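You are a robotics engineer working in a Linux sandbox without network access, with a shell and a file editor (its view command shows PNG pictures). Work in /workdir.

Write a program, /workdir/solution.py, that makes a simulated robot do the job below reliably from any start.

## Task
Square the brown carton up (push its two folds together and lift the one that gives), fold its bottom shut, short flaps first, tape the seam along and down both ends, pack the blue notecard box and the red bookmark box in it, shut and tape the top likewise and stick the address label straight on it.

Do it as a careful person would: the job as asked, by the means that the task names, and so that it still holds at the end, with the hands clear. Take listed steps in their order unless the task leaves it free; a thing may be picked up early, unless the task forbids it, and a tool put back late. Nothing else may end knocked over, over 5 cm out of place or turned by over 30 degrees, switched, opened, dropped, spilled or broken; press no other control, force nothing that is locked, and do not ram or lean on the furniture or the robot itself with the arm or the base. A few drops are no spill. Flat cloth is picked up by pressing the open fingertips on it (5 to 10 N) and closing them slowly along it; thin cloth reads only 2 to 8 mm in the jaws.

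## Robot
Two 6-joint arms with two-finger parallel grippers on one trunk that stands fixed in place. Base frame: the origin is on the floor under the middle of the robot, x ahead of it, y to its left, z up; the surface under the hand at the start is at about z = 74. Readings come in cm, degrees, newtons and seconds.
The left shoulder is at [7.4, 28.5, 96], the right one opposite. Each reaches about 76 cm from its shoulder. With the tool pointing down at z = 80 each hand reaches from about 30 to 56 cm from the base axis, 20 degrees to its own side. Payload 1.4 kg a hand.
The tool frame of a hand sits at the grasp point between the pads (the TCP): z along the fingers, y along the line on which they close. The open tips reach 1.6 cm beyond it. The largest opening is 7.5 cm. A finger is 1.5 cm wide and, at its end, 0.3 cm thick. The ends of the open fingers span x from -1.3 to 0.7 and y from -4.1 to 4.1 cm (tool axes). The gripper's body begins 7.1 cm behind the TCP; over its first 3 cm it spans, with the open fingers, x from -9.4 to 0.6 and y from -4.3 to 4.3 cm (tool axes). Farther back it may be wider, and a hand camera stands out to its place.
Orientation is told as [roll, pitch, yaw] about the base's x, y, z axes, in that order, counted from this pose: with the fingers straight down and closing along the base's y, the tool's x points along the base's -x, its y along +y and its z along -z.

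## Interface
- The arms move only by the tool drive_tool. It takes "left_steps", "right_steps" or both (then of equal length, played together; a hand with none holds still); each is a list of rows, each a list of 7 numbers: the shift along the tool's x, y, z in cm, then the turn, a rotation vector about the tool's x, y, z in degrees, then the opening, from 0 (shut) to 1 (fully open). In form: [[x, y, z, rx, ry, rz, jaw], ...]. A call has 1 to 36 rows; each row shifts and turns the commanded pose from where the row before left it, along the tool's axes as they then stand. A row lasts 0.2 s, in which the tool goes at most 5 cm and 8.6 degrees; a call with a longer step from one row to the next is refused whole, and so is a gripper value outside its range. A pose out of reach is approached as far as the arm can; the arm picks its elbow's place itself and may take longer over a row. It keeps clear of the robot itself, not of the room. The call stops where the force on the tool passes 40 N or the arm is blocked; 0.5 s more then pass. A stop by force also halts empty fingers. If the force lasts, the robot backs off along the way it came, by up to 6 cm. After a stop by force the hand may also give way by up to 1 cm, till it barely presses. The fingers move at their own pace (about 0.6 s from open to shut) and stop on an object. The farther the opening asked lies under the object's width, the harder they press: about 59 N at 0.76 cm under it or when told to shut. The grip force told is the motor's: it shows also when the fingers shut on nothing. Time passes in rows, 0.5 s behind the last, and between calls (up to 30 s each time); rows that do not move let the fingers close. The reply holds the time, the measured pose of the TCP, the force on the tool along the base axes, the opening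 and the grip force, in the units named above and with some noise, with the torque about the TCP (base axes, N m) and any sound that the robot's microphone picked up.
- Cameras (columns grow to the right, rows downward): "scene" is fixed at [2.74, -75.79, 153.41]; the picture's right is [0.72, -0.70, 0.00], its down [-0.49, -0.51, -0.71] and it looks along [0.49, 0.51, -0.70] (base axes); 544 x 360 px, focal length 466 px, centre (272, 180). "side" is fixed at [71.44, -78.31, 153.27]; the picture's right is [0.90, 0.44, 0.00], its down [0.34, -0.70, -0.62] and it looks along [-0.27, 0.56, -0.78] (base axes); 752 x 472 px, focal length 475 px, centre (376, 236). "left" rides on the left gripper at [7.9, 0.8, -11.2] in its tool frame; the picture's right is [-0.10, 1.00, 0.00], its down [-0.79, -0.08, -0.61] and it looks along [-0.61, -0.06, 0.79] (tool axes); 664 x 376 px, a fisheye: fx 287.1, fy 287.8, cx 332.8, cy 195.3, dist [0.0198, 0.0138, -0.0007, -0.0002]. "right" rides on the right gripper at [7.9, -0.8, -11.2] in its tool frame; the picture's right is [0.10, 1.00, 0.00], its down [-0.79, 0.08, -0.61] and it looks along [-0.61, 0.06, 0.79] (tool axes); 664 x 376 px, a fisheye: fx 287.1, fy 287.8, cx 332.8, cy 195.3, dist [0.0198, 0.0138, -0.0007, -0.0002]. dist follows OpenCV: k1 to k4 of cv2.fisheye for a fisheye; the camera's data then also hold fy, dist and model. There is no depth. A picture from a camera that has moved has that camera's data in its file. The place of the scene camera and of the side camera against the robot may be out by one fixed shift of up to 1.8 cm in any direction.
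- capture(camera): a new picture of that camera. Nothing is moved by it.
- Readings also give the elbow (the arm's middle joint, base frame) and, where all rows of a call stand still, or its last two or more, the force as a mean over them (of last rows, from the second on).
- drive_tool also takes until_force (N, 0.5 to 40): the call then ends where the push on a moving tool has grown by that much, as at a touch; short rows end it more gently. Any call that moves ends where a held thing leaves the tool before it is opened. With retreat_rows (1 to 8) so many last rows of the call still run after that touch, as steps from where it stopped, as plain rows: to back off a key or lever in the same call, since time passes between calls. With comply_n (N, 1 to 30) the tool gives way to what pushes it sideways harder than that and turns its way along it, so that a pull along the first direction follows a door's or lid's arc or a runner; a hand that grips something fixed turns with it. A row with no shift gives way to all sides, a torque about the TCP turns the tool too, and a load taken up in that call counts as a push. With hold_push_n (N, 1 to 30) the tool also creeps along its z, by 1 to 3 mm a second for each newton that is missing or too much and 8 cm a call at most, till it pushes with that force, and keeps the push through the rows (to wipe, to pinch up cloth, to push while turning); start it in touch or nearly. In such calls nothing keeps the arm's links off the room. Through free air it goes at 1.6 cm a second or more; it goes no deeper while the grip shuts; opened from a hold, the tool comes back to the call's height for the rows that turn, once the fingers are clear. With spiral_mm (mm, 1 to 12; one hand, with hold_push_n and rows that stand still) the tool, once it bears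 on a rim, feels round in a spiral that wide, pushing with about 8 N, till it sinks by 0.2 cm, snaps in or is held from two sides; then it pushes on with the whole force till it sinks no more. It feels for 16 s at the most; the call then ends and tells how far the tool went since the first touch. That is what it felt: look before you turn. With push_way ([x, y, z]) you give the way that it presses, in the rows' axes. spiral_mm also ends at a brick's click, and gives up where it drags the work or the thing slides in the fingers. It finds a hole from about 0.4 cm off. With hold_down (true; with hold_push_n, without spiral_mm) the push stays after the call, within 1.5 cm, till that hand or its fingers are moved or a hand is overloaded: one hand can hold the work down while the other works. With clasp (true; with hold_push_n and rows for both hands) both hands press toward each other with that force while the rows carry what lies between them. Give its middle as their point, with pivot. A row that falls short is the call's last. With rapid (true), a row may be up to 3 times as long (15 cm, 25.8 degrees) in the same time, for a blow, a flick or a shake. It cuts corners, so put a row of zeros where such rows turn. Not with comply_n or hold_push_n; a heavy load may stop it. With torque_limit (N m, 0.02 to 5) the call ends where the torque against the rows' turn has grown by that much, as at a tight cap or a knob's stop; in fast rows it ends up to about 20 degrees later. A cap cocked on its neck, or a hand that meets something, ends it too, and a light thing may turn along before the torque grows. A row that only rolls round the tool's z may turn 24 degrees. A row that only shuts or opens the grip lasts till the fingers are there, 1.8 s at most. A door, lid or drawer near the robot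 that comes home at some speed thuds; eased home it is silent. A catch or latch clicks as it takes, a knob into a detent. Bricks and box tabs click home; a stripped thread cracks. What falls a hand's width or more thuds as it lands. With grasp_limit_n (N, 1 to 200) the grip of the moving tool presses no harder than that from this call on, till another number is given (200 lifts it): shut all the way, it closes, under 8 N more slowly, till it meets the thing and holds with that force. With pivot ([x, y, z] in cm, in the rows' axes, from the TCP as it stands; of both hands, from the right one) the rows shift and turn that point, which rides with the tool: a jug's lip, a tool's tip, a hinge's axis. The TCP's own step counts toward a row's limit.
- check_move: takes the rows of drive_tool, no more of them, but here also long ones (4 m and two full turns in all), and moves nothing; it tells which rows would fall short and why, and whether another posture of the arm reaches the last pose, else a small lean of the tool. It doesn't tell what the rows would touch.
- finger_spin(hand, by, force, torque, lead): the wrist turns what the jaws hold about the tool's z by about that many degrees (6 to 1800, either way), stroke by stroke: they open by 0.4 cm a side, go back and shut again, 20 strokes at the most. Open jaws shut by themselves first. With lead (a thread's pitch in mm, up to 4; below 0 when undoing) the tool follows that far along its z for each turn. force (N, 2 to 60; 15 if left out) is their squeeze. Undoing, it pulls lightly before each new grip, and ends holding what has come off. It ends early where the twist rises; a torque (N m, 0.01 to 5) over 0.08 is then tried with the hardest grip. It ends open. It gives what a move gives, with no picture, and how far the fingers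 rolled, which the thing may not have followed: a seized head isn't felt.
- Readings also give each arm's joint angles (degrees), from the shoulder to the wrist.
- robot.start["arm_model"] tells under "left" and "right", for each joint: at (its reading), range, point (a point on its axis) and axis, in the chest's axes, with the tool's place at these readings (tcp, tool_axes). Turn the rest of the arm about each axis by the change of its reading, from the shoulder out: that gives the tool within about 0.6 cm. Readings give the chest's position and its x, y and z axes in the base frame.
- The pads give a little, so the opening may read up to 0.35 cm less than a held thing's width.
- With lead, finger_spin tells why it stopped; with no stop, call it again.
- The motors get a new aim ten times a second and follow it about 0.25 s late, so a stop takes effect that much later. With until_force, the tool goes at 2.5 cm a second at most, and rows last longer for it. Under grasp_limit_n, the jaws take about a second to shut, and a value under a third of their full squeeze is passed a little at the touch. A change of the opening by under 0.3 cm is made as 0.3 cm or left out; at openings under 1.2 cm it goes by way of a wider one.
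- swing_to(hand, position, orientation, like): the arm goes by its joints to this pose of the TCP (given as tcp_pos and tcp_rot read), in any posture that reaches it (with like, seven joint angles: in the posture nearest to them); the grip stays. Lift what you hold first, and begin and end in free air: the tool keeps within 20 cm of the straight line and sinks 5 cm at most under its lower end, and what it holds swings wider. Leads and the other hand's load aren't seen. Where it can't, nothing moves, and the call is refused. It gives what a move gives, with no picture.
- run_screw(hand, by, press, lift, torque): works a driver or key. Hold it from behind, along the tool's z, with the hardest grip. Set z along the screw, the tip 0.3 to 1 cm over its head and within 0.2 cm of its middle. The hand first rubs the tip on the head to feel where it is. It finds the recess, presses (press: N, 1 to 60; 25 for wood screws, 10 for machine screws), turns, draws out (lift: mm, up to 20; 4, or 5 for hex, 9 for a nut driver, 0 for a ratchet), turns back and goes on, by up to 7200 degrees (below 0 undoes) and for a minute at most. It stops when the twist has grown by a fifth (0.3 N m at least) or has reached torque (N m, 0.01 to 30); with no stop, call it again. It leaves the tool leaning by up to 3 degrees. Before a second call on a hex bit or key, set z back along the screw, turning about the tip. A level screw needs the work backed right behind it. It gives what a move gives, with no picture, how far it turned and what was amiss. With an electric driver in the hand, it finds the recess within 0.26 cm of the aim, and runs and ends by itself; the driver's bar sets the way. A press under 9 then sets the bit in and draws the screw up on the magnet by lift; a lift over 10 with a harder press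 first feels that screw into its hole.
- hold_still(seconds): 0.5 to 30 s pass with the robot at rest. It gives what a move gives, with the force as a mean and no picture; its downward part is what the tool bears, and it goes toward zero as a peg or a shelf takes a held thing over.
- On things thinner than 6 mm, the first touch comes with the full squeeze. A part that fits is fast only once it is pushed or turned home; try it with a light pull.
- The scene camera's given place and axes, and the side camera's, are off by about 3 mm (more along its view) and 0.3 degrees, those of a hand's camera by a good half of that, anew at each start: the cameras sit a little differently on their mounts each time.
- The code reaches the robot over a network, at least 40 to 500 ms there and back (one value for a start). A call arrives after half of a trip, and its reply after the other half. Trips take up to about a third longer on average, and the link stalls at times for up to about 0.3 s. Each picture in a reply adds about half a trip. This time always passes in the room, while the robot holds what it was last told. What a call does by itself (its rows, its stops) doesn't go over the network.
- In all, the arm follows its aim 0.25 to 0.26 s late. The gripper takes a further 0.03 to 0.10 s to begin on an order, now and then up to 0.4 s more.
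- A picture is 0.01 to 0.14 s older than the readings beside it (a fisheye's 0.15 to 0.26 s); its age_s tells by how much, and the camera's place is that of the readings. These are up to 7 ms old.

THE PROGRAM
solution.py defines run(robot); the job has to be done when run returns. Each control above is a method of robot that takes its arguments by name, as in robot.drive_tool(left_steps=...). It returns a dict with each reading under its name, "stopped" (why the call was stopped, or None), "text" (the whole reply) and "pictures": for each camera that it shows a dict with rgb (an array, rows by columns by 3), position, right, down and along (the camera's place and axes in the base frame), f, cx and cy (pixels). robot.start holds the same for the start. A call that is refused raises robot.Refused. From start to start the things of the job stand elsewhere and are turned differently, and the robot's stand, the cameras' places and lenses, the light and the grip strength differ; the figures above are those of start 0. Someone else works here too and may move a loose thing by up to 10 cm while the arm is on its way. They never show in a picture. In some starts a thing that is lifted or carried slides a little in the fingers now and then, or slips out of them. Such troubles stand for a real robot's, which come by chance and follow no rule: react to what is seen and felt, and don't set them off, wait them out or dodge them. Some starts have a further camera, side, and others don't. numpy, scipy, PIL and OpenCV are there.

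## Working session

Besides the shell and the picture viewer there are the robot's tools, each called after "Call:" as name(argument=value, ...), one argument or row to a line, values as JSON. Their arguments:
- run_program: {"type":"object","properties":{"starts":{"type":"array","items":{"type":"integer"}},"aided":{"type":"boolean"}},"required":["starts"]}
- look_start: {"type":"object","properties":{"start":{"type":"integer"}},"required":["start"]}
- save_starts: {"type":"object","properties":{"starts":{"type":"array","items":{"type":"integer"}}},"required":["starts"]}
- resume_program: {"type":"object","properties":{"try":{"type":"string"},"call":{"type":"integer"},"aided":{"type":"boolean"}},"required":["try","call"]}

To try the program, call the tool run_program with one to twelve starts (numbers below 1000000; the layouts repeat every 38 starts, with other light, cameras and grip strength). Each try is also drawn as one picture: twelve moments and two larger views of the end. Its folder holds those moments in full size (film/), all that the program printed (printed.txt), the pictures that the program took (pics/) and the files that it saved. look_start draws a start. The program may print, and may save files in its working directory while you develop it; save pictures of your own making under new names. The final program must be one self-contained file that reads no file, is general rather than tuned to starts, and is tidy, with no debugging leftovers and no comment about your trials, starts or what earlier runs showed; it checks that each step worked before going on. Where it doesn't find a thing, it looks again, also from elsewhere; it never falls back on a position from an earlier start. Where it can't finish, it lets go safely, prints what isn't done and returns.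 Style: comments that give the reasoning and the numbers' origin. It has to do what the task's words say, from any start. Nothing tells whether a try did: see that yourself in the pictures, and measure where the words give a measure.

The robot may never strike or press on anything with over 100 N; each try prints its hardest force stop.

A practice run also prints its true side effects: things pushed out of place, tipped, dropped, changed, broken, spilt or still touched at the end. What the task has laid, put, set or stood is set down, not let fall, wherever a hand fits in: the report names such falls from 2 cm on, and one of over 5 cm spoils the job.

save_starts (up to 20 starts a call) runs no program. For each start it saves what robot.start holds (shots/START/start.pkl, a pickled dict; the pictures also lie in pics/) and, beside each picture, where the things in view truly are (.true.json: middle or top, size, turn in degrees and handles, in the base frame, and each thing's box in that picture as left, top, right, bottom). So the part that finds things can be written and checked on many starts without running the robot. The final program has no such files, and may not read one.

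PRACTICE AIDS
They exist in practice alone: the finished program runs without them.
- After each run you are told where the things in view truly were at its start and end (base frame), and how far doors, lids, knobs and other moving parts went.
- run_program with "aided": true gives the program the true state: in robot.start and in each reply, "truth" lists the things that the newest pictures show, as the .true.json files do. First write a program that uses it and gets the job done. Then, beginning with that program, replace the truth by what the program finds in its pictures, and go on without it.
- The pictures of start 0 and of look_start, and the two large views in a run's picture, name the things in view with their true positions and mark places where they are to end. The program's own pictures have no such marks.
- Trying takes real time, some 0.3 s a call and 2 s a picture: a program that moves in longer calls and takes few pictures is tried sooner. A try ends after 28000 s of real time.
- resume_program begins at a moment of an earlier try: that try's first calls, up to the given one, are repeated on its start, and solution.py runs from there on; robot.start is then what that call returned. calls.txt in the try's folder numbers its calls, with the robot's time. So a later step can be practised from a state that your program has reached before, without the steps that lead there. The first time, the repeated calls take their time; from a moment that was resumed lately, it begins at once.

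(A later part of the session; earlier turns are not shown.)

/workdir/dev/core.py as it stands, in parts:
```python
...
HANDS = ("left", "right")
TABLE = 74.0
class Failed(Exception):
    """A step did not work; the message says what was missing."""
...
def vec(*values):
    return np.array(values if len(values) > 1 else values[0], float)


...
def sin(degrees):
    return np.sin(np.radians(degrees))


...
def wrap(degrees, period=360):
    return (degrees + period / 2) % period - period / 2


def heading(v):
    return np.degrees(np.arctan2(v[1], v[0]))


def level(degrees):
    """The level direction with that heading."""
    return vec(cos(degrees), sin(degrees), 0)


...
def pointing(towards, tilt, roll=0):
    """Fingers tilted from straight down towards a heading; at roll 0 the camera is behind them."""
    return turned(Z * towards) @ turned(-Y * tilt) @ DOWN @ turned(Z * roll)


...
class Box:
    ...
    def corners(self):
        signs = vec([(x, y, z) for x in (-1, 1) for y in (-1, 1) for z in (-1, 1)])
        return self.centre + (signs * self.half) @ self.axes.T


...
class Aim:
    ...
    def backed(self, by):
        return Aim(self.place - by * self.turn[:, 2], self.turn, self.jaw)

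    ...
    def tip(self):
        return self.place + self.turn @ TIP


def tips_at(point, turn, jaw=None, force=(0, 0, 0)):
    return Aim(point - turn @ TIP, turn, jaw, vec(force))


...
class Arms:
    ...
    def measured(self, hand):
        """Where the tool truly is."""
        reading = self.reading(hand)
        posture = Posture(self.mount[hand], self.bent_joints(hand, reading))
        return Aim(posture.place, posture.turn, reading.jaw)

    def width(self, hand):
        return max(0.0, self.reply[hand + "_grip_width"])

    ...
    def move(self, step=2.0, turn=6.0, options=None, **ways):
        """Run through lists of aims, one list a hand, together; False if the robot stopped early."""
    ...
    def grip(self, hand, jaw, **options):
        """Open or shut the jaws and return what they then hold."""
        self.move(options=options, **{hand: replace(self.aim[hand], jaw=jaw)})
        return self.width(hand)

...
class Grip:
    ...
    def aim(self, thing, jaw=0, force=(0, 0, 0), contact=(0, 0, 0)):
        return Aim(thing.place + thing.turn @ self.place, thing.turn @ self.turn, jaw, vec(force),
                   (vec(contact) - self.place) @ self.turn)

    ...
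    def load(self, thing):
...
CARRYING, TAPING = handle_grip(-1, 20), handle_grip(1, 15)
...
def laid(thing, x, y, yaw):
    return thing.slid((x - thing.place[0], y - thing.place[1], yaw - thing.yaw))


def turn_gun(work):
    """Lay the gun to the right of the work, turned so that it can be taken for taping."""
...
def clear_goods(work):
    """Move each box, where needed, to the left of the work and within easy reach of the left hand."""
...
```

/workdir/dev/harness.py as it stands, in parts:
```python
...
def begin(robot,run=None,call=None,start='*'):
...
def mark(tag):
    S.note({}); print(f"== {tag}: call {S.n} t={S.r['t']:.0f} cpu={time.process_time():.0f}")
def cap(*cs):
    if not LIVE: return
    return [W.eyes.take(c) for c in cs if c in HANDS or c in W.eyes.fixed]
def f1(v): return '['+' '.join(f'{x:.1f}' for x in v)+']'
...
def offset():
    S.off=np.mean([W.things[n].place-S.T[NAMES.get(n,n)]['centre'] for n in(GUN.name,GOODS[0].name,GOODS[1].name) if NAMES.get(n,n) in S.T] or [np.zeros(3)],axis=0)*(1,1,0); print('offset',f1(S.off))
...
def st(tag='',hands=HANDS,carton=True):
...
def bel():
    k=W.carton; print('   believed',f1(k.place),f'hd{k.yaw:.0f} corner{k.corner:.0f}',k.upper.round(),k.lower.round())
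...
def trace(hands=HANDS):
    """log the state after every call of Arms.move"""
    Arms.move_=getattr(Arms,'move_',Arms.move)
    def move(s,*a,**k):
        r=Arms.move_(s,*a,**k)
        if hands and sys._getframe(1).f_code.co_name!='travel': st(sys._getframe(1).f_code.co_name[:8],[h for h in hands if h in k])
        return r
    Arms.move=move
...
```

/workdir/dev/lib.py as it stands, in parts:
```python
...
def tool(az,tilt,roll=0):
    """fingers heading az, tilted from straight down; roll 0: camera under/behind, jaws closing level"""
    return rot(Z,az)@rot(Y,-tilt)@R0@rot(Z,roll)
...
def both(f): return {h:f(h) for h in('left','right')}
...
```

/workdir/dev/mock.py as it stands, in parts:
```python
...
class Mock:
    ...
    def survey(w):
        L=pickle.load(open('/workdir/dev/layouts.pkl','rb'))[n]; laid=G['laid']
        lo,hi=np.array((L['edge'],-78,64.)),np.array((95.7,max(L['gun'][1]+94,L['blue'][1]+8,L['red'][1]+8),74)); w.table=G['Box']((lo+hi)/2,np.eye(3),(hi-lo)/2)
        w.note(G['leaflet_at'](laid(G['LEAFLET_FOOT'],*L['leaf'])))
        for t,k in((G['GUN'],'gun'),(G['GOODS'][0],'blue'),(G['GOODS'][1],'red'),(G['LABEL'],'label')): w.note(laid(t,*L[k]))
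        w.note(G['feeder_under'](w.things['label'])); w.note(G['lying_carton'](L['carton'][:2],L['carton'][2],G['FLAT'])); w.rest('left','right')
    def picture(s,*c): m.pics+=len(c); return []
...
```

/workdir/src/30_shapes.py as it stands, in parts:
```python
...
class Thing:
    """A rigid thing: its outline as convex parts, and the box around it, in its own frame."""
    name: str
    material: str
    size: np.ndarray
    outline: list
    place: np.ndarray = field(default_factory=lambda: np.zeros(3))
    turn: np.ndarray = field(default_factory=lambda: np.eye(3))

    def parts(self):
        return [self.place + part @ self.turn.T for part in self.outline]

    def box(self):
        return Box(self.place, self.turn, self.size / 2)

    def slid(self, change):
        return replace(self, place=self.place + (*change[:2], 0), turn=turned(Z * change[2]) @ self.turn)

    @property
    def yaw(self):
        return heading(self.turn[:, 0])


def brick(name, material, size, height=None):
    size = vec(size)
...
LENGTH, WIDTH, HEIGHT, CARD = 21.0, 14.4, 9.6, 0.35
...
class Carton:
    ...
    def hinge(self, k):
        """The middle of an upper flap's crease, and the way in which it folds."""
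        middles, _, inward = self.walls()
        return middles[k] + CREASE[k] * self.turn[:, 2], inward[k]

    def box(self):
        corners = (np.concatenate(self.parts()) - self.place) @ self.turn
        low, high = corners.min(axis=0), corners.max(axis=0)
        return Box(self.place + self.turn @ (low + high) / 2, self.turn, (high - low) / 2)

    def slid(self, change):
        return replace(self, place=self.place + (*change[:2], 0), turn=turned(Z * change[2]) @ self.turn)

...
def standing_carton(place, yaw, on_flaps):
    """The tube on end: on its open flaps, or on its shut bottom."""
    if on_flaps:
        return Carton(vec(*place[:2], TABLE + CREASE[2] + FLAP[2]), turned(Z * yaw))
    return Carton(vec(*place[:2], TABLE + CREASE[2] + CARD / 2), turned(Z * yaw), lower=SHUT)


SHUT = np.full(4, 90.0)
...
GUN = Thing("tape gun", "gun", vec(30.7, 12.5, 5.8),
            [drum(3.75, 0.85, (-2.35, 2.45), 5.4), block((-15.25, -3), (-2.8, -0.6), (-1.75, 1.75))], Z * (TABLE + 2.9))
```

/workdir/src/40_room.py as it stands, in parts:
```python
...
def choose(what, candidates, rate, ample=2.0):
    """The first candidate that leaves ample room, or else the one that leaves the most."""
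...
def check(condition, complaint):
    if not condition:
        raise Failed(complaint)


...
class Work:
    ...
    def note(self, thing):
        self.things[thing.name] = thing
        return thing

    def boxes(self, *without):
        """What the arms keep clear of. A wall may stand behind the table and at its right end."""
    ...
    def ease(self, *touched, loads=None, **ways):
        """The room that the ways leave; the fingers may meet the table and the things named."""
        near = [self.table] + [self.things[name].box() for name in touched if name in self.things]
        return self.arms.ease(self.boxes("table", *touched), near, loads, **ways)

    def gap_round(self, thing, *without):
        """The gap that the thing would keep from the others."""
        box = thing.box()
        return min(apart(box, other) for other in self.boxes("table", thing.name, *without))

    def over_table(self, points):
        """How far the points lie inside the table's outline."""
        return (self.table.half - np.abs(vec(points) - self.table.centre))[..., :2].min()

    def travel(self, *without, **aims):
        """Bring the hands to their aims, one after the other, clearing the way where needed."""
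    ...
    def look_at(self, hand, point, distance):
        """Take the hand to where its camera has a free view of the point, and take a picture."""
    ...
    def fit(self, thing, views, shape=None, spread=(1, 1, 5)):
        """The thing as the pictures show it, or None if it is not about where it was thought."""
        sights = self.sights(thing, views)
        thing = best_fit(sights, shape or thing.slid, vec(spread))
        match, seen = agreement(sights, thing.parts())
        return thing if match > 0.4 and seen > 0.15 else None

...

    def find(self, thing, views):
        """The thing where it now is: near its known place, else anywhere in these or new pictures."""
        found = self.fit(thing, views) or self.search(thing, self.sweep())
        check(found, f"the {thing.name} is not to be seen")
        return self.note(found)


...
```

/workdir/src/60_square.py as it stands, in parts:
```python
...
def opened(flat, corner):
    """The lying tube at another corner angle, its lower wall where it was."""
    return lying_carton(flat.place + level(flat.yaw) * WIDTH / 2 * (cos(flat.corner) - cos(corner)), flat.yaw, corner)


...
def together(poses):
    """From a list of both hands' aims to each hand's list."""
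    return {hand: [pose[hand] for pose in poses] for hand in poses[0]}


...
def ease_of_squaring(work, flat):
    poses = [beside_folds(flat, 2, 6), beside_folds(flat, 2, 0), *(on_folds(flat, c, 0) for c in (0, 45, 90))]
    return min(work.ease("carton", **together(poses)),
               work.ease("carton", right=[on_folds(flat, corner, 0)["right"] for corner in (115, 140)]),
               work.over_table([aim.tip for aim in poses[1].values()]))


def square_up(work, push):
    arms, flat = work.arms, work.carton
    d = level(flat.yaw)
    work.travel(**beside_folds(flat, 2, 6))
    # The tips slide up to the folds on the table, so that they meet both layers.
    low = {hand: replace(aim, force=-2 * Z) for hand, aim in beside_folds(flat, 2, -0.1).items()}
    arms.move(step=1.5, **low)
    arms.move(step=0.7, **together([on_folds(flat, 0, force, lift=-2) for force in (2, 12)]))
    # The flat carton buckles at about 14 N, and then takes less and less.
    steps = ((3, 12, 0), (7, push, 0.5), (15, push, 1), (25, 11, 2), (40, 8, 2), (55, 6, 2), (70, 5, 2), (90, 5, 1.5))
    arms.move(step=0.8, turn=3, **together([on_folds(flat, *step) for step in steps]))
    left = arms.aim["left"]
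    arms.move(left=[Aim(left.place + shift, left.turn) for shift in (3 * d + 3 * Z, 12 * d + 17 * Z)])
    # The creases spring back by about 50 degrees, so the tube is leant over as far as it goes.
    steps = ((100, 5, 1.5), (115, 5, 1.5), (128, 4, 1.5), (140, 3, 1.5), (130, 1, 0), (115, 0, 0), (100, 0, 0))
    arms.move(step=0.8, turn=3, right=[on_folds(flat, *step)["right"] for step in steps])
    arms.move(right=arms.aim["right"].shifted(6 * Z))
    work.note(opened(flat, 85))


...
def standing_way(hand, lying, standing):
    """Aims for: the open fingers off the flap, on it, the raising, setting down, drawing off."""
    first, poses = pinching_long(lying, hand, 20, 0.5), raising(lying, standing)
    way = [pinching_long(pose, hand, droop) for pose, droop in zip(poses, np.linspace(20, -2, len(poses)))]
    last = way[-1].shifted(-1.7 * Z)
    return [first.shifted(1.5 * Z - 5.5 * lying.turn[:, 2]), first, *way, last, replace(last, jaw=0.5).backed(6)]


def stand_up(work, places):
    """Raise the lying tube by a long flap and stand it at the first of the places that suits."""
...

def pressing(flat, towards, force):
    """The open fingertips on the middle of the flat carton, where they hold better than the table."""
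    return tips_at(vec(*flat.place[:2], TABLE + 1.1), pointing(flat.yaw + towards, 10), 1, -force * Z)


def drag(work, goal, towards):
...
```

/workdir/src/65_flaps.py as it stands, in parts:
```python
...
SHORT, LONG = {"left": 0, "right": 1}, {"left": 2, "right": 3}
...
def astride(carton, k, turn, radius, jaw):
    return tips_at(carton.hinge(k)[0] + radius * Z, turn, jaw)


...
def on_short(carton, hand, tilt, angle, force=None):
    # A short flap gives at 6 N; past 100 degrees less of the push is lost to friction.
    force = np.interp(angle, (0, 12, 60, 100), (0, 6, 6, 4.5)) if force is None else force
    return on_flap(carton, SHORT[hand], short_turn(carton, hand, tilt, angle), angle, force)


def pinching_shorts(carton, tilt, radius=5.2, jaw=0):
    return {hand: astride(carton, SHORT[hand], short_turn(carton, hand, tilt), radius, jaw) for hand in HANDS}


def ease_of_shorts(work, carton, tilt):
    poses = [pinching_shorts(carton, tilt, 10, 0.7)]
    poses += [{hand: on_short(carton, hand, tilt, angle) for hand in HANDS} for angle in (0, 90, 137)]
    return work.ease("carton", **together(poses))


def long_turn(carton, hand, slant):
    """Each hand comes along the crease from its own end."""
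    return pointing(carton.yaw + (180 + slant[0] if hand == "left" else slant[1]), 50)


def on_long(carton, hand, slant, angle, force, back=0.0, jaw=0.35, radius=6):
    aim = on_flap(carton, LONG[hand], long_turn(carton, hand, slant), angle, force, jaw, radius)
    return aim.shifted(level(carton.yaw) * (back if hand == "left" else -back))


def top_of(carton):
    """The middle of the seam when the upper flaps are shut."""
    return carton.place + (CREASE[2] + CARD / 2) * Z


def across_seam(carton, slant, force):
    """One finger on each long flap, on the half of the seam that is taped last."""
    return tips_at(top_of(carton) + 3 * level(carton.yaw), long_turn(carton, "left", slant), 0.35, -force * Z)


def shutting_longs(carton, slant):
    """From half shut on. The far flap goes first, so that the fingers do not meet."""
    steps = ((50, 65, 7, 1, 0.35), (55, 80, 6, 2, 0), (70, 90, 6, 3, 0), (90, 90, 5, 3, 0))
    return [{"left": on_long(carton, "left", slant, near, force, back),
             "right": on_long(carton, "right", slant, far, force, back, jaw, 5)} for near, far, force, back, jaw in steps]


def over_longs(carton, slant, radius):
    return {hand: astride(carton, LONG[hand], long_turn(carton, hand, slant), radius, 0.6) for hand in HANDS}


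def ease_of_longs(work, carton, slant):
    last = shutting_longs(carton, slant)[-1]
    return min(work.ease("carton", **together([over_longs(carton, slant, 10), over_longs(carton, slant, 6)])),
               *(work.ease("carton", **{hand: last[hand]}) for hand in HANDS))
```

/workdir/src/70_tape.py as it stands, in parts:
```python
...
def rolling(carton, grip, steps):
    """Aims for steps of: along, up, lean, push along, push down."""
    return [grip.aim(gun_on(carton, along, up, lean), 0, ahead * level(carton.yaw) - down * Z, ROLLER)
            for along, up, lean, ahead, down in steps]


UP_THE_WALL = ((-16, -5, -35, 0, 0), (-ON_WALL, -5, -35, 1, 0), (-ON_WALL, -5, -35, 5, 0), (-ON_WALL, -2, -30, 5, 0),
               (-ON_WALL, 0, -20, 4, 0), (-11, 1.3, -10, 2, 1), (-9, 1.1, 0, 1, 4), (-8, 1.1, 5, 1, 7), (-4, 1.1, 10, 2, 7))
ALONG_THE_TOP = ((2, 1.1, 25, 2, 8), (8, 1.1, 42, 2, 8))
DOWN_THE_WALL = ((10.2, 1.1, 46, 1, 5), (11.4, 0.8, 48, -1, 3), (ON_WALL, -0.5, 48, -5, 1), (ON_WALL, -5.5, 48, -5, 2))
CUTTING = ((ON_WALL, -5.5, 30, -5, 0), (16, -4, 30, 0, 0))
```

Call:
resume_program(
  try="055_start18",
  call=82,
  aided=true,
)

```text
start 18: the program ran to its end; ended at 230 s after 42 calls; force stops 0; side effects: none; picture: runs/056_start18/film.png
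truly, at the start (base frame, cm): brown carton middle [45.7, -18.2, 74.2], turned 1.0 degrees; blue notecard box middle [44.0, 5.3, 75.6], turned -154.0 degrees; brown carton inside top [45.8, -22.4, 81.6], turned 1.0 degrees; red bookmark box middle [40.8, 20.9, 75.3], turned 110.0 degrees; address label middle [59.3, 10.5, 81.5], turned -69.0 degrees; brown carton left wall middle [42.4, -18.3, 74.8], turned to 2.0 degrees (shut 90.0, open 0.0); brown carton left top flap middle [42.3, -10.2, 74.8], turned to 0.0 degrees (shut 90.0, open 0.0); brown carton left bottom flap middle [42.6, -26.4, 74.8], turned to 0.0 degrees (shut 90.0, open 0.0); brown carton front top flap middle [45.5, -9.7, 74.2], turned to 0.0 degrees (shut 90.0, open 0.0); brown carton front bottom flap middle [45.9, -26.7, 74.2], turned to 0.0 degrees (shut 90.0, open 0.0); label feeder middle [62.5, 11.8, 77.7], turned -69.0 degrees; brown carton back top flap middle [60.0, -9.4, 75.1], turned to 0.0 degrees (shut 90.0, open 0.0); brown carton back wall middle [60.2, -17.9, 75.1], turned to 178.0 degrees (shut 90.0, open 0.0); brown carton back bottom flap middle [60.3, -26.4, 75.1], turned to 0.0 degrees (shut 90.0, open 0.0); brown carton right top flap middle [63.3, -9.8, 74.4], turned to -0.0 degrees (shut 90.0, open 0.0); red tape gun middle [49.5, -47.6, 76.9], turned 10.0 degrees
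truly, at the end (base frame, cm): brown carton middle [45.9, -19.9, 74.2], turned 4.0 degrees; blue notecard box middle [52.6, 28.5, 75.6], turned -180.0 degrees; brown carton inside top [46.2, -24.1, 81.6], turned 4.0 degrees; red bookmark box middle [40.8, 20.9, 75.3], turned 110.0 degrees; address label middle [59.3, 10.5, 81.5], turned -69.0 degrees; brown carton left wall middle [42.6, -20.1, 74.8], turned to 2.0 degrees (shut 90.0, open 0.0); brown carton left bottom flap middle [43.2, -28.2, 74.8], turned to 0.3 degrees (shut 90.0, open 0.0); brown carton left top flap middle [42.0, -12.0, 74.8], turned to 0.0 degrees (shut 90.0, open 0.0); brown carton front bottom flap middle [46.5, -28.3, 74.2], turned to 0.0 degrees (shut 90.0, open 0.0); brown carton front top flap middle [45.3, -11.4, 74.2], turned to 0.0 degrees (shut 90.0, open 0.0); brown carton back wall middle [60.3, -18.8, 75.1], turned to 178.0 degrees (shut 90.0, open 0.0); brown carton back bottom flap middle [60.9, -27.3, 75.0], turned to 0.5 degrees (shut 90.0, open 0.0); brown carton back top flap middle [59.7, -10.3, 75.1], turned to 0.0 degrees (shut 90.0, open 0.0); label feeder middle [62.5, 11.8, 77.7], turned -69.0 degrees; brown carton right top flap middle [63.0, -10.5, 74.4], turned to -0.0 degrees (shut 90.0, open 0.0); red tape gun middle [43.3, -57.7, 76.9], turned 30.0 degrees
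truly, parts that move: brown carton left wall turns from 90 (shut) to 0 (open) degrees: 2 at the start, 2 to 2 on the way, 2 at the end; brown carton left top flap turns from 90 (shut) to 0 (open) degrees: 0 at the start, 0 to 0 on the way, 0 at the end; brown carton left bottom flap turns from 90 (shut) to 0 (open) degrees: 0 at the start, 0 to 0.4 on the way, 0.3 at the end; brown carton front top flap turns from 90 (shut) to 0 (open) degrees: 0 at the start, 0 to 0 on the way, 0 at the end; brown carton front bottom flap turns from 90 (shut) to 0 (open) degrees: 0 at the start, 0 to 0.1 on the way, 0 at the end; brown carton back top flap turns from 90 (shut) to 0 (open) degrees: 0 at the start, 0 to 0 on the way, 0 at the end; brown carton back wall turns from 90 (shut) to 0 (open) degrees: 178 at the start, 178 to 178 on the way, 178 at the end; brown carton back bottom flap turns from 90 (shut) to 0 (open) degrees: 0 at the start, 0 to 0.6 on the way, 0.5 at the end
```

```bash
cd /workdir; ./lg
```

```text
#85 left wall R e[-0.1 0.1 -0.2] F[-0.1 0.1 -8.0] w0.0
#86   slid R e[-0.1 2.4 -0.2] F[0.1 -3.9 -6.7] w0.0
      moved [ 0.  -1.1  0. ] 3.0 [0.4, 3.3, 7.6]
#91 back wall R e[-0.1 0.2 0.1] F[0.2 0.0 -9.2] w0.0
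#92   slid R e[-0.2 -3.2 0.1] F[0.1 4.4 -9.8] w0.0
      moved [0.  0.1 0. ] 3.0 [3.7, -4.2, 9.0]
#97 back wall R e[0.0 0.2 0.4] F[1.5 0.3 -11.0] w0.0
#98   slid R e[0.0 3.3 0.4] F[-0.9 -4.6 -7.8] w0.0
      moved [-0.1 -0.4  0. ] 3.0 [0.2, 4.1, 7.3]
#103 back wall R e[-0.1 0.0 0.0] F[0.2 0.3 -9.2] w7.5
#104   slid R e[-0.2 -2.5 0.2] F[0.3 3.5 -10.2] w7.4
      moved [0.  0.9 0. ] 3.0 [-4.5, -5.2, 10.9]
#109 back flap R e[-0.1 0.1 0.0] F[0.2 0.1 -9.1] w0.0
#110   slid R e[-0.0 2.8 0.1] F[0.2 -3.5 -9.0] w0.0
      moved [ 0.  -0.8  0. ] 3.0 [3.4, 3.3, 9.2]
#115 left flap R e[-0.3 0.2 -0.3] F[-0.0 -0.0 -7.7] w0.0
#116   slid R e[-0.5 -1.5 -0.3] F[-0.0 2.7 -8.1] w0.0
      moved [0.8 1.6 0. ] -4.0 [0.5, -3.8, 7.2]
#121 left wall R e[-0.1 0.0 -0.2] F[-0.2 0.2 -7.8] w7.5
#122   slid R e[-0.1 1.6 -0.1] F[0.2 -2.2 -8.1] w7.5
      moved [-0.6 -1.8  0. ] 4.0 [-0.4, 4.3, 8.3]
```

```bash
cd /workdir; python3 - <<'E'
p='src/30_shapes.py'; s=open(p).read()
s=s.replace('''    @property
    def yaw(self):
        return heading(self.turn[:, 0])


def lying_carton''','''    def bent(self, change):
        """Slid, with its corner angle changed, and the upper flaps if the change goes on."""
        corner = self.corner + change[3]
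        rise = self.turn[2, 1] * WIDTH / 2 * (sin(corner) - sin(self.corner))
        return replace(self, place=self.place + rise * Z, corner=corner,
                       upper=self.upper + (change[4:] if len(change) > 4 else 0)).slid(change)

    @property
    def yaw(self):
        return heading(self.turn[:, 0])


def lying_carton''')
open(p,'w').write(s)

p='src/40_room.py'; s=open(p).read()
s=s.replace('''    def find(self, thing, views):''','''    def inspect(self, spread, hands=HANDS):
        """Look at the carton and fit its place, turn, corner angle and, given more spreads, upper flaps."""
        views = [view for hand in hands for view in self.look_at(hand, self.carton.box().centre, 38)]
        found = self.fit(self.carton, views + self.picture(*self.eyes.fixed), self.carton.bent, spread)
        check(found, "the carton is not as it should be")
        return self.note(found)

    def find(self, thing, views):''')
s=s.replace('''        return self.arms.ease(self.boxes("table", *touched), near, loads, **ways)''','''        return self.arms.ease(self.boxes("table", *touched), near, loads, **ways)''')
open(p,'w').write(s)

p='src/60_square.py'; s=open(p).read()
a=s.index('def pressing(')
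s=s[:a]+'''def pressing(flat, spots, force=0.0, onwards=None):
    """Shut fingertips on spots of the flat carton. The table holds it back with 0.4 of their force."""
    aims = {}
    for hand, (spot, turn) in spots.items():
        point = flat.place + flat.turn @ spot
        pull = np.zeros(3) if onwards is None else onwards.place + onwards.turn @ spot - point
        pull = 0.4 * pull / max(np.linalg.norm(pull), 0.3)
        aims[hand] = tips_at(vec(*point[:2], TABLE + 1), turn, 0, force * (pull - Z))
    return aims


def sliding(flat, goal, share=1.0):
    change = vec(*(goal.place - flat.place)[:2], wrap(goal.yaw - flat.yaw))
    return [flat.slid(k * change) for k in np.linspace(0, share, 7)]


def drags(flat, goal):
    """Ways to drag the carton towards the goal: two hands can turn it, one can only shift it."""
    shifted = laid(flat, *goal.place[:2], flat.yaw)
    single = [(sliding(flat, shifted), {"right": (np.zeros(3), pointing(20, tilt))}) for tilt in (10, 35)]
    double = []
    for share, across, tilt in product((1, 0.6, 0.3), (90, 115, 65, 140), (30, 50)):
        way = sliding(flat, goal, share)
        spot = 9 * level(across) @ way[3].turn
        double.append((way, {"left": (spot, pointing(-50, tilt)), "right": (-spot, pointing(35, 25))}))
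    return single + double if abs(wrap(goal.yaw - flat.yaw)) < 8 else double + single


def bring_flat(work):
    """Drag the flat carton to where both hands can square it up and one can then raise it."""
    arms = work.arms

    def ease_at(flat):
        room = min(work.gap_round(flat) + 1, work.over_table(flat.place) - 4)
        if room > 0:
            room = min(room, ease_of_squaring(work, flat))
        if room > 0:
            tube = opened(flat, 85)
            room = min(room, max(work.ease("carton", **{hand: standing_way(hand, tube, tube)[:2]}) for hand in HANDS))
        return room

    def swept(way):
        # A tight place at the start is no reason to stay there.
        return min(work.gap_round(pose) + 2 + max(0, 1 - work.gap_round(way[0])) for pose in way[1:])

    for _ in range(6):
        flat = work.find(work.carton, work.look_at("right", work.carton.place, 38) + work.picture(*work.eyes.fixed))
        if ease_at(flat) > 1.5:
            return
        spots = sorted(product(work.edge + np.arange(8, 30, 2.5), range(-34, -8, 3), range(70, 125, 10)),
                       key=lambda s: np.linalg.norm([*(s[:2] - flat.place[:2]), 0.3 * wrap(s[2] - flat.yaw)]))
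        goal = choose("square the carton up", (laid(flat, *spot) for spot in spots),
                      lambda goal: min(ease_at(goal), swept(sliding(flat, goal)) + 0.5), ample=3.2)
        way, spots = choose("drag the carton", drags(flat, goal), lambda drag: min(
            swept(drag[0]), work.ease("carton", **together([pressing(pose, drag[1]) for pose in drag[0]]))))
        work.travel(**{hand: aim.shifted(5 * Z) for hand, aim in pressing(flat, spots).items()})
        arms.move(step=1.5, **together([pressing(flat, spots, force) for force in (0, 6)]))
        way.append(way[-1].slid(np.zeros(3)))
        arms.move(step=1, **together([pressing(pose, spots, 6, after) for pose, after in zip(way, way[1:-1])]
                                     + [pressing(way[-1], spots, 6)]))
        arms.move(**{hand: [aim, aim.shifted(6 * Z)] for hand, aim in pressing(way[-1], spots).items()})
        work.note(way[-1])
    raise Failed("the flat carton does not come to where it can be squared up")
'''
s=s.replace('''        way.append(way[-1].slid(np.zeros(3)))
        arms.move(step=1, **together([pressing(pose, spots, 6, after) for pose, after in zip(way, way[1:-1])]
                                     + [pressing(way[-1], spots, 6)]))''','''        arms.move(step=1, **together([pressing(pose, spots, 6, before) for before, pose in zip(way, way[1:])]))''')
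s=s.replace('def pressing(flat, spots, force=0.0, onwards=None):','def pressing(flat, spots, force=0.0, before=None):')
s=s.replace('pull = np.zeros(3) if onwards is None else onwards.place + onwards.turn @ spot - point','pull = np.zeros(3) if before is None else point - before.place - before.turn @ spot')
s=s.replace('''    work.note(opened(flat, 85))
''','''    work.note(opened(flat, 85))
''')
open(p,'w').write(s)

p='src/65_flaps.py'; s=open(p).read()
s=s.replace('''    poses += [{hand: on_short(carton, hand, tilt, angle) for hand in HANDS} for angle in (0, 90, 137)]
    return work.ease("carton", **together(poses))
''','''    poses += [{hand: on_short(carton, hand, tilt, angle) for hand in HANDS} for angle in (0, 45, 90, 137)]
    # Near the end the two hands come within 1 cm of each other, wherever the carton stands.
    return min(work.ease("carton", **together(poses[:3])),
               *(work.ease("carton", **{hand: way}) for hand, way in together(poses).items()))


def flap_angle(work, hand, k):
    """How far the finger that pushes the flap has truly got."""
    tool, (hinge, inward) = work.arms.measured(hand), work.carton.hinge(k)
    out = tool.place + tool.turn @ work.arms.aim[hand].contact - hinge
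    return np.degrees(np.arctan2(out @ inward, out[2]))


def take_flaps(work, over, on):
    """Come down astride two flaps and pinch them."""
    work.travel(**over)
    work.arms.move(step=1.5, **{hand: replace(on[hand], jaw=over[hand].jaw) for hand in HANDS})
    work.arms.move(**on)
    work.arms.move(**on)
    check(all(0.05 < work.arms.width(hand) < 1 for hand in HANDS), "the fingers have missed a flap")


def fold_shorts(work):
    arms, found = work.arms, work.carton
    tilt = choose("fold the short flaps", (40, 25, 55), lambda tilt: ease_of_shorts(work, found, tilt))
    take_flaps(work, pinching_shorts(found, tilt, 10, 0.7), pinching_shorts(found, tilt))
    # The short flaps pass between the long ones only while the tube is square. So the left hand
    # holds it so, against the right hand's push, until the right flap is well in.
    carton = work.note(replace(found, corner=90))
    held, d = pinching_shorts(carton, tilt), level(carton.yaw)
    arms.move(**held)
    arms.move(right=on_short(carton, "right", tilt, 0))
    right = [on_short(carton, "right", tilt, angle) for angle in (6, 12, 20, 30)]
    arms.move(step=1, right=right, left=[replace(held["left"], force=-d * (aim.force @ d)) for aim in right])
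    arms.move(step=1, left=[on_short(carton, "left", tilt, angle, 6) for angle in (12, 20, 30)])
    arms.move(step=1, **{hand: [on_short(carton, hand, tilt, angle) for angle in (45, 60, 75, 90)] for hand in HANDS})
    # A flap springs back by 55 degrees, so it has to be folded as far as it goes, to 137.
    steps = ((105, 4.5), (120, 4.5), (137, 9))
    arms.move(step=1, **{hand: [on_short(carton, hand, tilt, *step) for step in steps] for hand in HANDS})
    reached = min(flap_angle(work, hand, SHORT[hand]) for hand in HANDS)
    back = {hand: [on_short(carton, hand, tilt, angle, 0) for angle in (120, 90, 70)] for hand in HANDS}
    arms.move(**{hand: way + [way[-1].shifted(8 * Z)] for hand, way in back.items()})
    work.note(replace(carton, upper=vec(82, 82, 0, 0)))
    check(reached > 125, "the short flaps have not gone in")
''')
s+='''

SLANTS = list(product((0, 20, -20), (-25, -45, -10)))


def fold_longs(work, goal):
    """Slide the carton to the goal by its long flaps, fold them, and keep the left hand on both."""
    arms, found = work.arms, work.carton
    slant = choose("fold the long flaps", SLANTS,
                   lambda slant: min(ease_of_longs(work, carton, slant) for carton in (found, goal)))
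    take_flaps(work, over_longs(found, slant, 10), over_longs(found, slant, 6, 0))
    way = [over_longs(pose, slant, 6, 0) for pose in sliding(found, goal)]
    arms.move(step=1, turn=3, **{hand: [aim.shifted(0.3 * Z) for aim in aims] + aims[-1:]
                                 for hand, aims in together(way).items()})
    carton = work.note(replace(found, place=goal.place, turn=goal.turn, corner=90))
    arms.move(**{hand: on_long(carton, hand, slant, 0, 0) for hand in HANDS})
    # At about 21 degrees the long flaps wedge on the edges of the short ones, which stand a little
    # proud, and need some 15 N to press them down.
    for angle, force in ((8, 6), (14, 9), (25, 11), (32, 13), (35, 15), (35, 17), (35, 19), (35, 22)):
        arms.move(step=1, **{hand: on_long(carton, hand, slant, angle, force) for hand in HANDS})
        if min(flap_angle(work, hand, LONG[hand]) for hand in HANDS) > 32:
            break
    poses = shutting_longs(carton, slant)
    arms.move(step=1, **together(poses))
    arms.move(step=1, left=across_seam(carton, slant, 10), right=replace(poses[-1]["right"], force=np.zeros(3)))
    arms.move(right=arms.aim["right"].backed(7))
    work.note(replace(carton, upper=SHUT))
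    check(arms.measured("left").tip[2] < top_of(carton)[2] + 1.3, "the long flaps have not shut")
'''
s=s.replace('''def over_longs(carton, slant, radius):
    return {hand: astride(carton, LONG[hand], long_turn(carton, hand, slant), radius, 0.6) for hand in HANDS}''','''def over_longs(carton, slant, radius, jaw=0.6):
    return {hand: astride(carton, LONG[hand], long_turn(carton, hand, slant), radius, jaw) for hand in HANDS}''')
open(p,'w').write(s)

p='src/70_tape.py'; s=open(p).read()
s+='''

def steadying(carton, hold, force=0.0):
    """The shut left fingers on the far flap, clear of the tape, against the gun's push on the last wall."""
    along, towards, tilt, roll = hold
    return tips_at(top_of(carton) + carton.turn @ vec(along, -5.3, 0), pointing(towards, tilt, roll), 0,
                   force * (0.25 * level(carton.yaw) - Z))


HOLDS = list(product((-2, 3, -6), (-90, -115), (60, 70), (-45, 0)))


def ease_of_hold(work, carton, grip, hold):
    way = rolling(carton, grip, ALONG_THE_TOP[-1:] + DOWN_THE_WALL + CUTTING)
    return work.ease("carton", GUN.name, loads={"right": grip.load(GUN)}, left=steadying(carton, hold), right=way)


def taping_place(work):
    """Where the carton should stand for taping.

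    The gun has to come from the right hand's side and end towards the robot, so that the left arm
    can reach round it: at a heading of about 128 degrees.
    """
    found = work.carton

    def rate(carton):
        room = min(work.over_table(carton.box().corners()) + 4, *(work.gap_round(pose) + 1 for pose in sliding(found, carton)[1:]))
        if room > 1:
            room = min(room, max(ease_of_hold(work, carton, TAPING, hold) for hold in HOLDS[::3]))
        if room > 1:
            room = min(room, work.ease("carton", GUN.name, loads={"right": TAPING.load(GUN)},
                                       left=across_seam(carton, SLANTS[0], 0), right=rolling(carton, TAPING, UP_THE_WALL)),
                       max(min(ease_of_longs(work, pose, slant) for pose in (found, carton)) for slant in SLANTS))
        return room

    spots = sorted(product(range(38, 51, 2), range(-23, -6, 2), (128, 122, 134)),
                   key=lambda s: np.linalg.norm(vec(s) - (45, -14, 128)))
    return choose("tape the carton", (laid(found, *spot) for spot in spots), rate, ample=2.5)
'''
open(p,'w').write(s)
E
cat > src/90_job.py <<'E'


# ---------------------------------------------------------------- the job

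def square(work):
    for push in (17, 24):
        bring_flat(work)
        square_up(work, push)
        if work.inspect((1, 1, 4, 12)).corner > 65:
            return
    raise Failed("the carton does not stay open")


def folding_places(work, on_flaps):
    """Places for the standing carton at which both hands reach its short flaps, best first."""
    spots = sorted(product(work.edge + np.arange(9, 28, 2), range(-20, 5, 2), (105, 95, 85)),
                   key=lambda s: np.linalg.norm((vec(s) - (43, -12, 105)) * (1, 1, 0.2)))
    for x, y, yaw in spots:
        carton = standing_carton((x, y), yaw, on_flaps)
        if work.over_table(carton.box().corners()) > 0 and work.gap_round(carton) > 2 \
                and max(ease_of_shorts(work, carton, tilt) for tilt in (40, 25, 55)) > 2:
            yield carton
E
cat > x/e.py <<'E'
def run(robot):
    w=begin(robot); survey(w); offset(); mark('surveyed')
    turn_gun(w); clear_goods(w); mark('goods'); trace()
    square(w); bel(); st(); mark('squared')
    stand_up(w,folding_places(w,True)); bel(); w.inspect((1,1,4,5)); bel(); st(); mark('stood')
    fold_shorts(w); w.inspect((1,1,4,3,8,8,3,3)); bel(); st(); mark('shorts')
    g=taping_place(w); print('>',f1(g.place),round(g.yaw)); fold_longs(w,g); cap('scene'); bel(); st(); mark('longs')
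E
python3 dev/build.py x/e.py; (python3 dev/mock.py $(seq 0 18) > /tmp/m1.txt & python3 dev/mock.py $(seq 19 37) > /tmp/m2.txt; wait); cat /tmp/m1.txt /tmp/m2.txt | cut -c1-250
```

```text
0 Failed the flat carton does not come to where it can be squared up @run:1820>square:1693>bring_flat:1470 63c 498r 21p 15s square the carton up=-0.0/2s square the carton up=-0.0/2s square the carton up=-0.0/2s square the carton up=-0.0/2s square the
1 Failed there is no room to fold the short flaps @run:1822>fold_shorts:1535>choose:946>check:952 39c 436r 15p 4s
2 Failed the flat carton does not come to where it can be squared up @run:1820>square:1693>bring_flat:1470 44c 395r 19p 20s square the carton up=1.2/3s square the carton up=1.2/3s square the carton up=1.2/3s square the carton up=1.2/3s square the car
3 Failed the flat carton does not come to where it can be squared up @run:1820>square:1693>bring_flat:1470 57c 431r 20p 18s square the carton up=0.2/3s square the carton up=0.2/3s square the carton up=0.2/3s square the carton up=0.2/3s square the car
4 Failed the flat carton does not come to where it can be squared up @run:1820>square:1693>bring_flat:1470 52c 407r 20p 20s square the carton up=0.8/3s square the carton up=0.8/3s square the carton up=0.8/3s square the carton up=0.8/3s square the car
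5 Failed the flat carton does not come to where it can be squared up @run:1820>square:1693>bring_flat:1470 54c 436r 20p 18s square the carton up=0.8/3s square the carton up=0.8/3s square the carton up=0.8/3s square the carton up=0.8/3s square the car
6 Failed there is no room to fold the short flaps @run:1822>fold_shorts:1535>choose:946>check:952 49c 482r 16p 4s
7 Failed the flat carton does not come to where it can be squared up @run:1820>square:1693>bring_flat:1470 52c 393r 20p 19s square the carton up=-0.0/3s square the carton up=-0.0/3s square the carton up=-0.0/3s square the carton up=-0.0/3s square the
8 Failed the flat carton does not come to where it can be squared up @run:1820>square:1693>bring_flat:1470 54c 442r 20p 21s square the carton up=0.9/3s square the carton up=0.9/3s square the carton up=0.9/3s square the carton up=0.9/3s square the car
9 Failed the flat carton does not come to where it can be squared up @run:1820>square:1693>bring_flat:1470 64c 482r 21p 20s square the carton up=1.0/3s square the carton up=1.0/3s square the carton up=1.0/3s square the carton up=1.0/3s square the car
10 Failed the flat carton does not come to where it can be squared up @run:1820>square:1693>bring_flat:1470 56c 443r 20p 19s square the carton up=0.7/3s square the carton up=0.7/3s square the carton up=0.7/3s square the carton up=0.7/3s square the ca
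11 Failed there is no room to fold the short flaps @run:1822>fold_shorts:1535>choose:946>check:952 48c 470r 16p 9s stand the carton up=1.9/5s
12 Failed there is no room to fold the short flaps @run:1822>fold_shorts:1535>choose:946>check:952 50c 462r 16p 4s
13 Failed the right hand cannot reach [ 49. -65.  87.] @run:1819>turn_gun:1266>shift:1248>pick:1197>travel:1026>travel:437 2c 39r 0p 0s move the tape gun=-0.3/0s
14 Failed there is no room to fold the short flaps @run:1822>fold_shorts:1535>choose:946>check:952 49c 455r 16p 5s
15 Failed the flat carton does not come to where it can be squared up @run:1820>square:1693>bring_flat:1470 52c 413r 20p 19s square the carton up=1.2/3s square the carton up=1.2/3s square the carton up=1.2/3s square the carton up=1.2/3s square the ca
16 Failed the flat carton does not come to where it can be squared up @run:1820>square:1693>bring_flat:1470 68c 515r 21p 20s square the carton up=-0.0/3s square the carton up=-0.0/3s square the carton up=-0.0/3s square the carton up=-0.0/3s square th
17 Failed the flat carton does not come to where it can be squared up @run:1820>square:1693>bring_flat:1470 54c 431r 20p 19s square the carton up=0.7/3s square the carton up=0.7/3s square the carton up=0.7/3s square the carton up=0.7/3s square the ca
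18 Failed there is no room to fold the short flaps @run:1822>fold_shorts:1535>choose:946>check:952 49c 492r 16p 10s stand the carton up=1.8/5s
19 Failed the flat carton does not come to where it can be squared up @run:1820>square:1693>bring_flat:1470 54c 476r 20p 20s square the carton up=1.2/3s square the carton up=1.2/3s square the carton up=1.2/3s square the carton up=1.2/3s square the ca
20 Failed the flat carton does not come to where it can be squared up @run:1820>square:1693>bring_flat:1470 64c 549r 21p 19s square the carton up=0.8/3s square the carton up=0.8/3s square the carton up=0.8/3s square the carton up=0.8/3s square the ca
21 Failed the left hand cannot reach [52. 17. 93.] @run:1820>square:1694>square_up:1342>move:1811>move:328>command_for:311 24c 241r 7p 3s
22 Failed the left hand cannot reach [52. 18. 93.] @run:1820>square:1694>square_up:1342>move:1811>move:328>command_for:311 44c 366r 9p 4s
23 Failed the flat carton does not come to where it can be squared up @run:1820>square:1693>bring_flat:1470 54c 427r 20p 19s square the carton up=0.8/3s square the carton up=0.8/3s square the carton up=0.8/3s square the carton up=0.8/3s square the ca
24 Failed there is no room to fold the short flaps @run:1822>fold_shorts:1535>choose:946>check:952 60c 522r 17p 4s
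25 Failed the flat carton does not come to where it can be squared up @run:1820>square:1693>bring_flat:1470 62c 456r 21p 16s square the carton up=0.7/3s square the carton up=0.7/3s square the carton up=0.7/3s square the carton up=0.7/3s square the ca
26 Failed the flat carton does not come to where it can be squared up @run:1820>square:1693>bring_flat:1470 57c 432r 20p 19s square the carton up=0.6/3s square the carton up=0.6/3s square the carton up=0.6/3s drag the carton=1.1/0s square the carton 
27 Failed the flat carton does not come to where it can be squared up @run:1820>square:1693>bring_flat:1470 64c 480r 21p 15s square the carton up=-0.1/2s square the carton up=-0.1/2s square the carton up=-0.1/2s square the carton up=-0.1/2s square th
28 Failed the flat carton does not come to where it can be squared up @run:1820>square:1693>bring_flat:1470 62c 472r 21p 17s square the carton up=-0.0/3s square the carton up=-0.0/3s square the carton up=-0.0/3s square the carton up=-0.0/3s square th
29 Failed the flat carton does not come to where it can be squared up @run:1820>square:1693>bring_flat:1470 54c 463r 20p 18s square the carton up=-0.0/3s square the carton up=-0.0/3s square the carton up=-0.0/3s square the carton up=-0.0/3s square th
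30 Failed there is no room to fold the short flaps @run:1822>fold_shorts:1535>choose:946>check:952 58c 508r 17p 10s stand the carton up=1.8/5s
31 Failed the left hand cannot reach [56.  5. 87.] @run:1819>clear_goods:1287>shift:1248>pick:1197>travel:1026>travel:437 12c 100r 1p 0s move the blue notecard box=-0.3/0s
32 Failed the flat carton does not come to where it can be squared up @run:1820>square:1693>bring_flat:1470 52c 388r 20p 13s square the carton up=-0.1/2s square the carton up=-0.1/2s square the carton up=-0.1/2s square the carton up=-0.1/2s square th
33 Failed the flat carton does not come to where it can be squared up @run:1820>square:1693>bring_flat:1470 55c 429r 20p 19s square the carton up=0.7/3s square the carton up=0.7/3s square the carton up=0.7/3s square the carton up=0.7/3s square the ca
34 Failed there is no room to move the red bookmark box @run:1819>clear_goods:1287>shift:1248>pick:1194>plan:1242>choose:946>check:952 12c 101r 1p 0s
35 Failed the flat carton does not come to where it can be squared up @run:1820>square:1693>bring_flat:1470 52c 413r 20p 17s square the carton up=0.7/3s square the carton up=0.7/3s square the carton up=0.7/3s square the carton up=0.7/3s square the ca
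36 Failed the flat carton does not come to where it can be squared up @run:1820>square:1693>bring_flat:1470 63c 475r 21p 19s square the carton up=0.6/3s square the carton up=0.6/3s square the carton up=0.6/3s square the carton up=0.6/3s square the ca
37 Failed the flat carton does not come to where it can be squared up @run:1820>square:1693>bring_flat:1470 56c 428r 20p 21s square the carton up=0.4/3s square the carton up=0.4/3s square the carton up=0.4/3s square the carton up=0.4/3s square the ca
```

```bash
cd /workdir; ls; wc -l src/*.py dev/*.py; cat x/e.py
```

```text
dev
lg
pics
pv
runs
shots
solution.py
src
start0
v
vw
x
    99 src/00_head.py
   354 src/10_arm.py
   200 src/20_eyes.py
   254 src/30_shapes.py
   223 src/40_room.py
   157 src/50_carry.py
   183 src/60_square.py
   149 src/65_flaps.py
    67 src/70_tape.py
    22 src/90_job.py
     6 dev/build.py
  1708 dev/core.py
    13 dev/cs.py
    27 dev/data.py
    32 dev/gs.py
   106 dev/harness.py
    13 dev/lay.py
   358 dev/lib.py
    52 dev/mock.py
  4023 total
def run(robot):
    w=begin(robot); survey(w); offset(); mark('surveyed')
    turn_gun(w); clear_goods(w); mark('goods'); trace()
    square(w); bel(); st(); mark('squared')
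    stand_up(w,folding_places(w,True)); bel(); w.inspect((1,1,4,5)); bel(); st(); mark('stood')
    fold_shorts(w); w.inspect((1,1,4,3,8,8,3,3)); bel(); st(); mark('shorts')
    g=taping_place(w); print('>',f1(g.place),round(g.yaw)); fold_longs(w,g); cap('scene'); bel(); st(); mark('longs')
```

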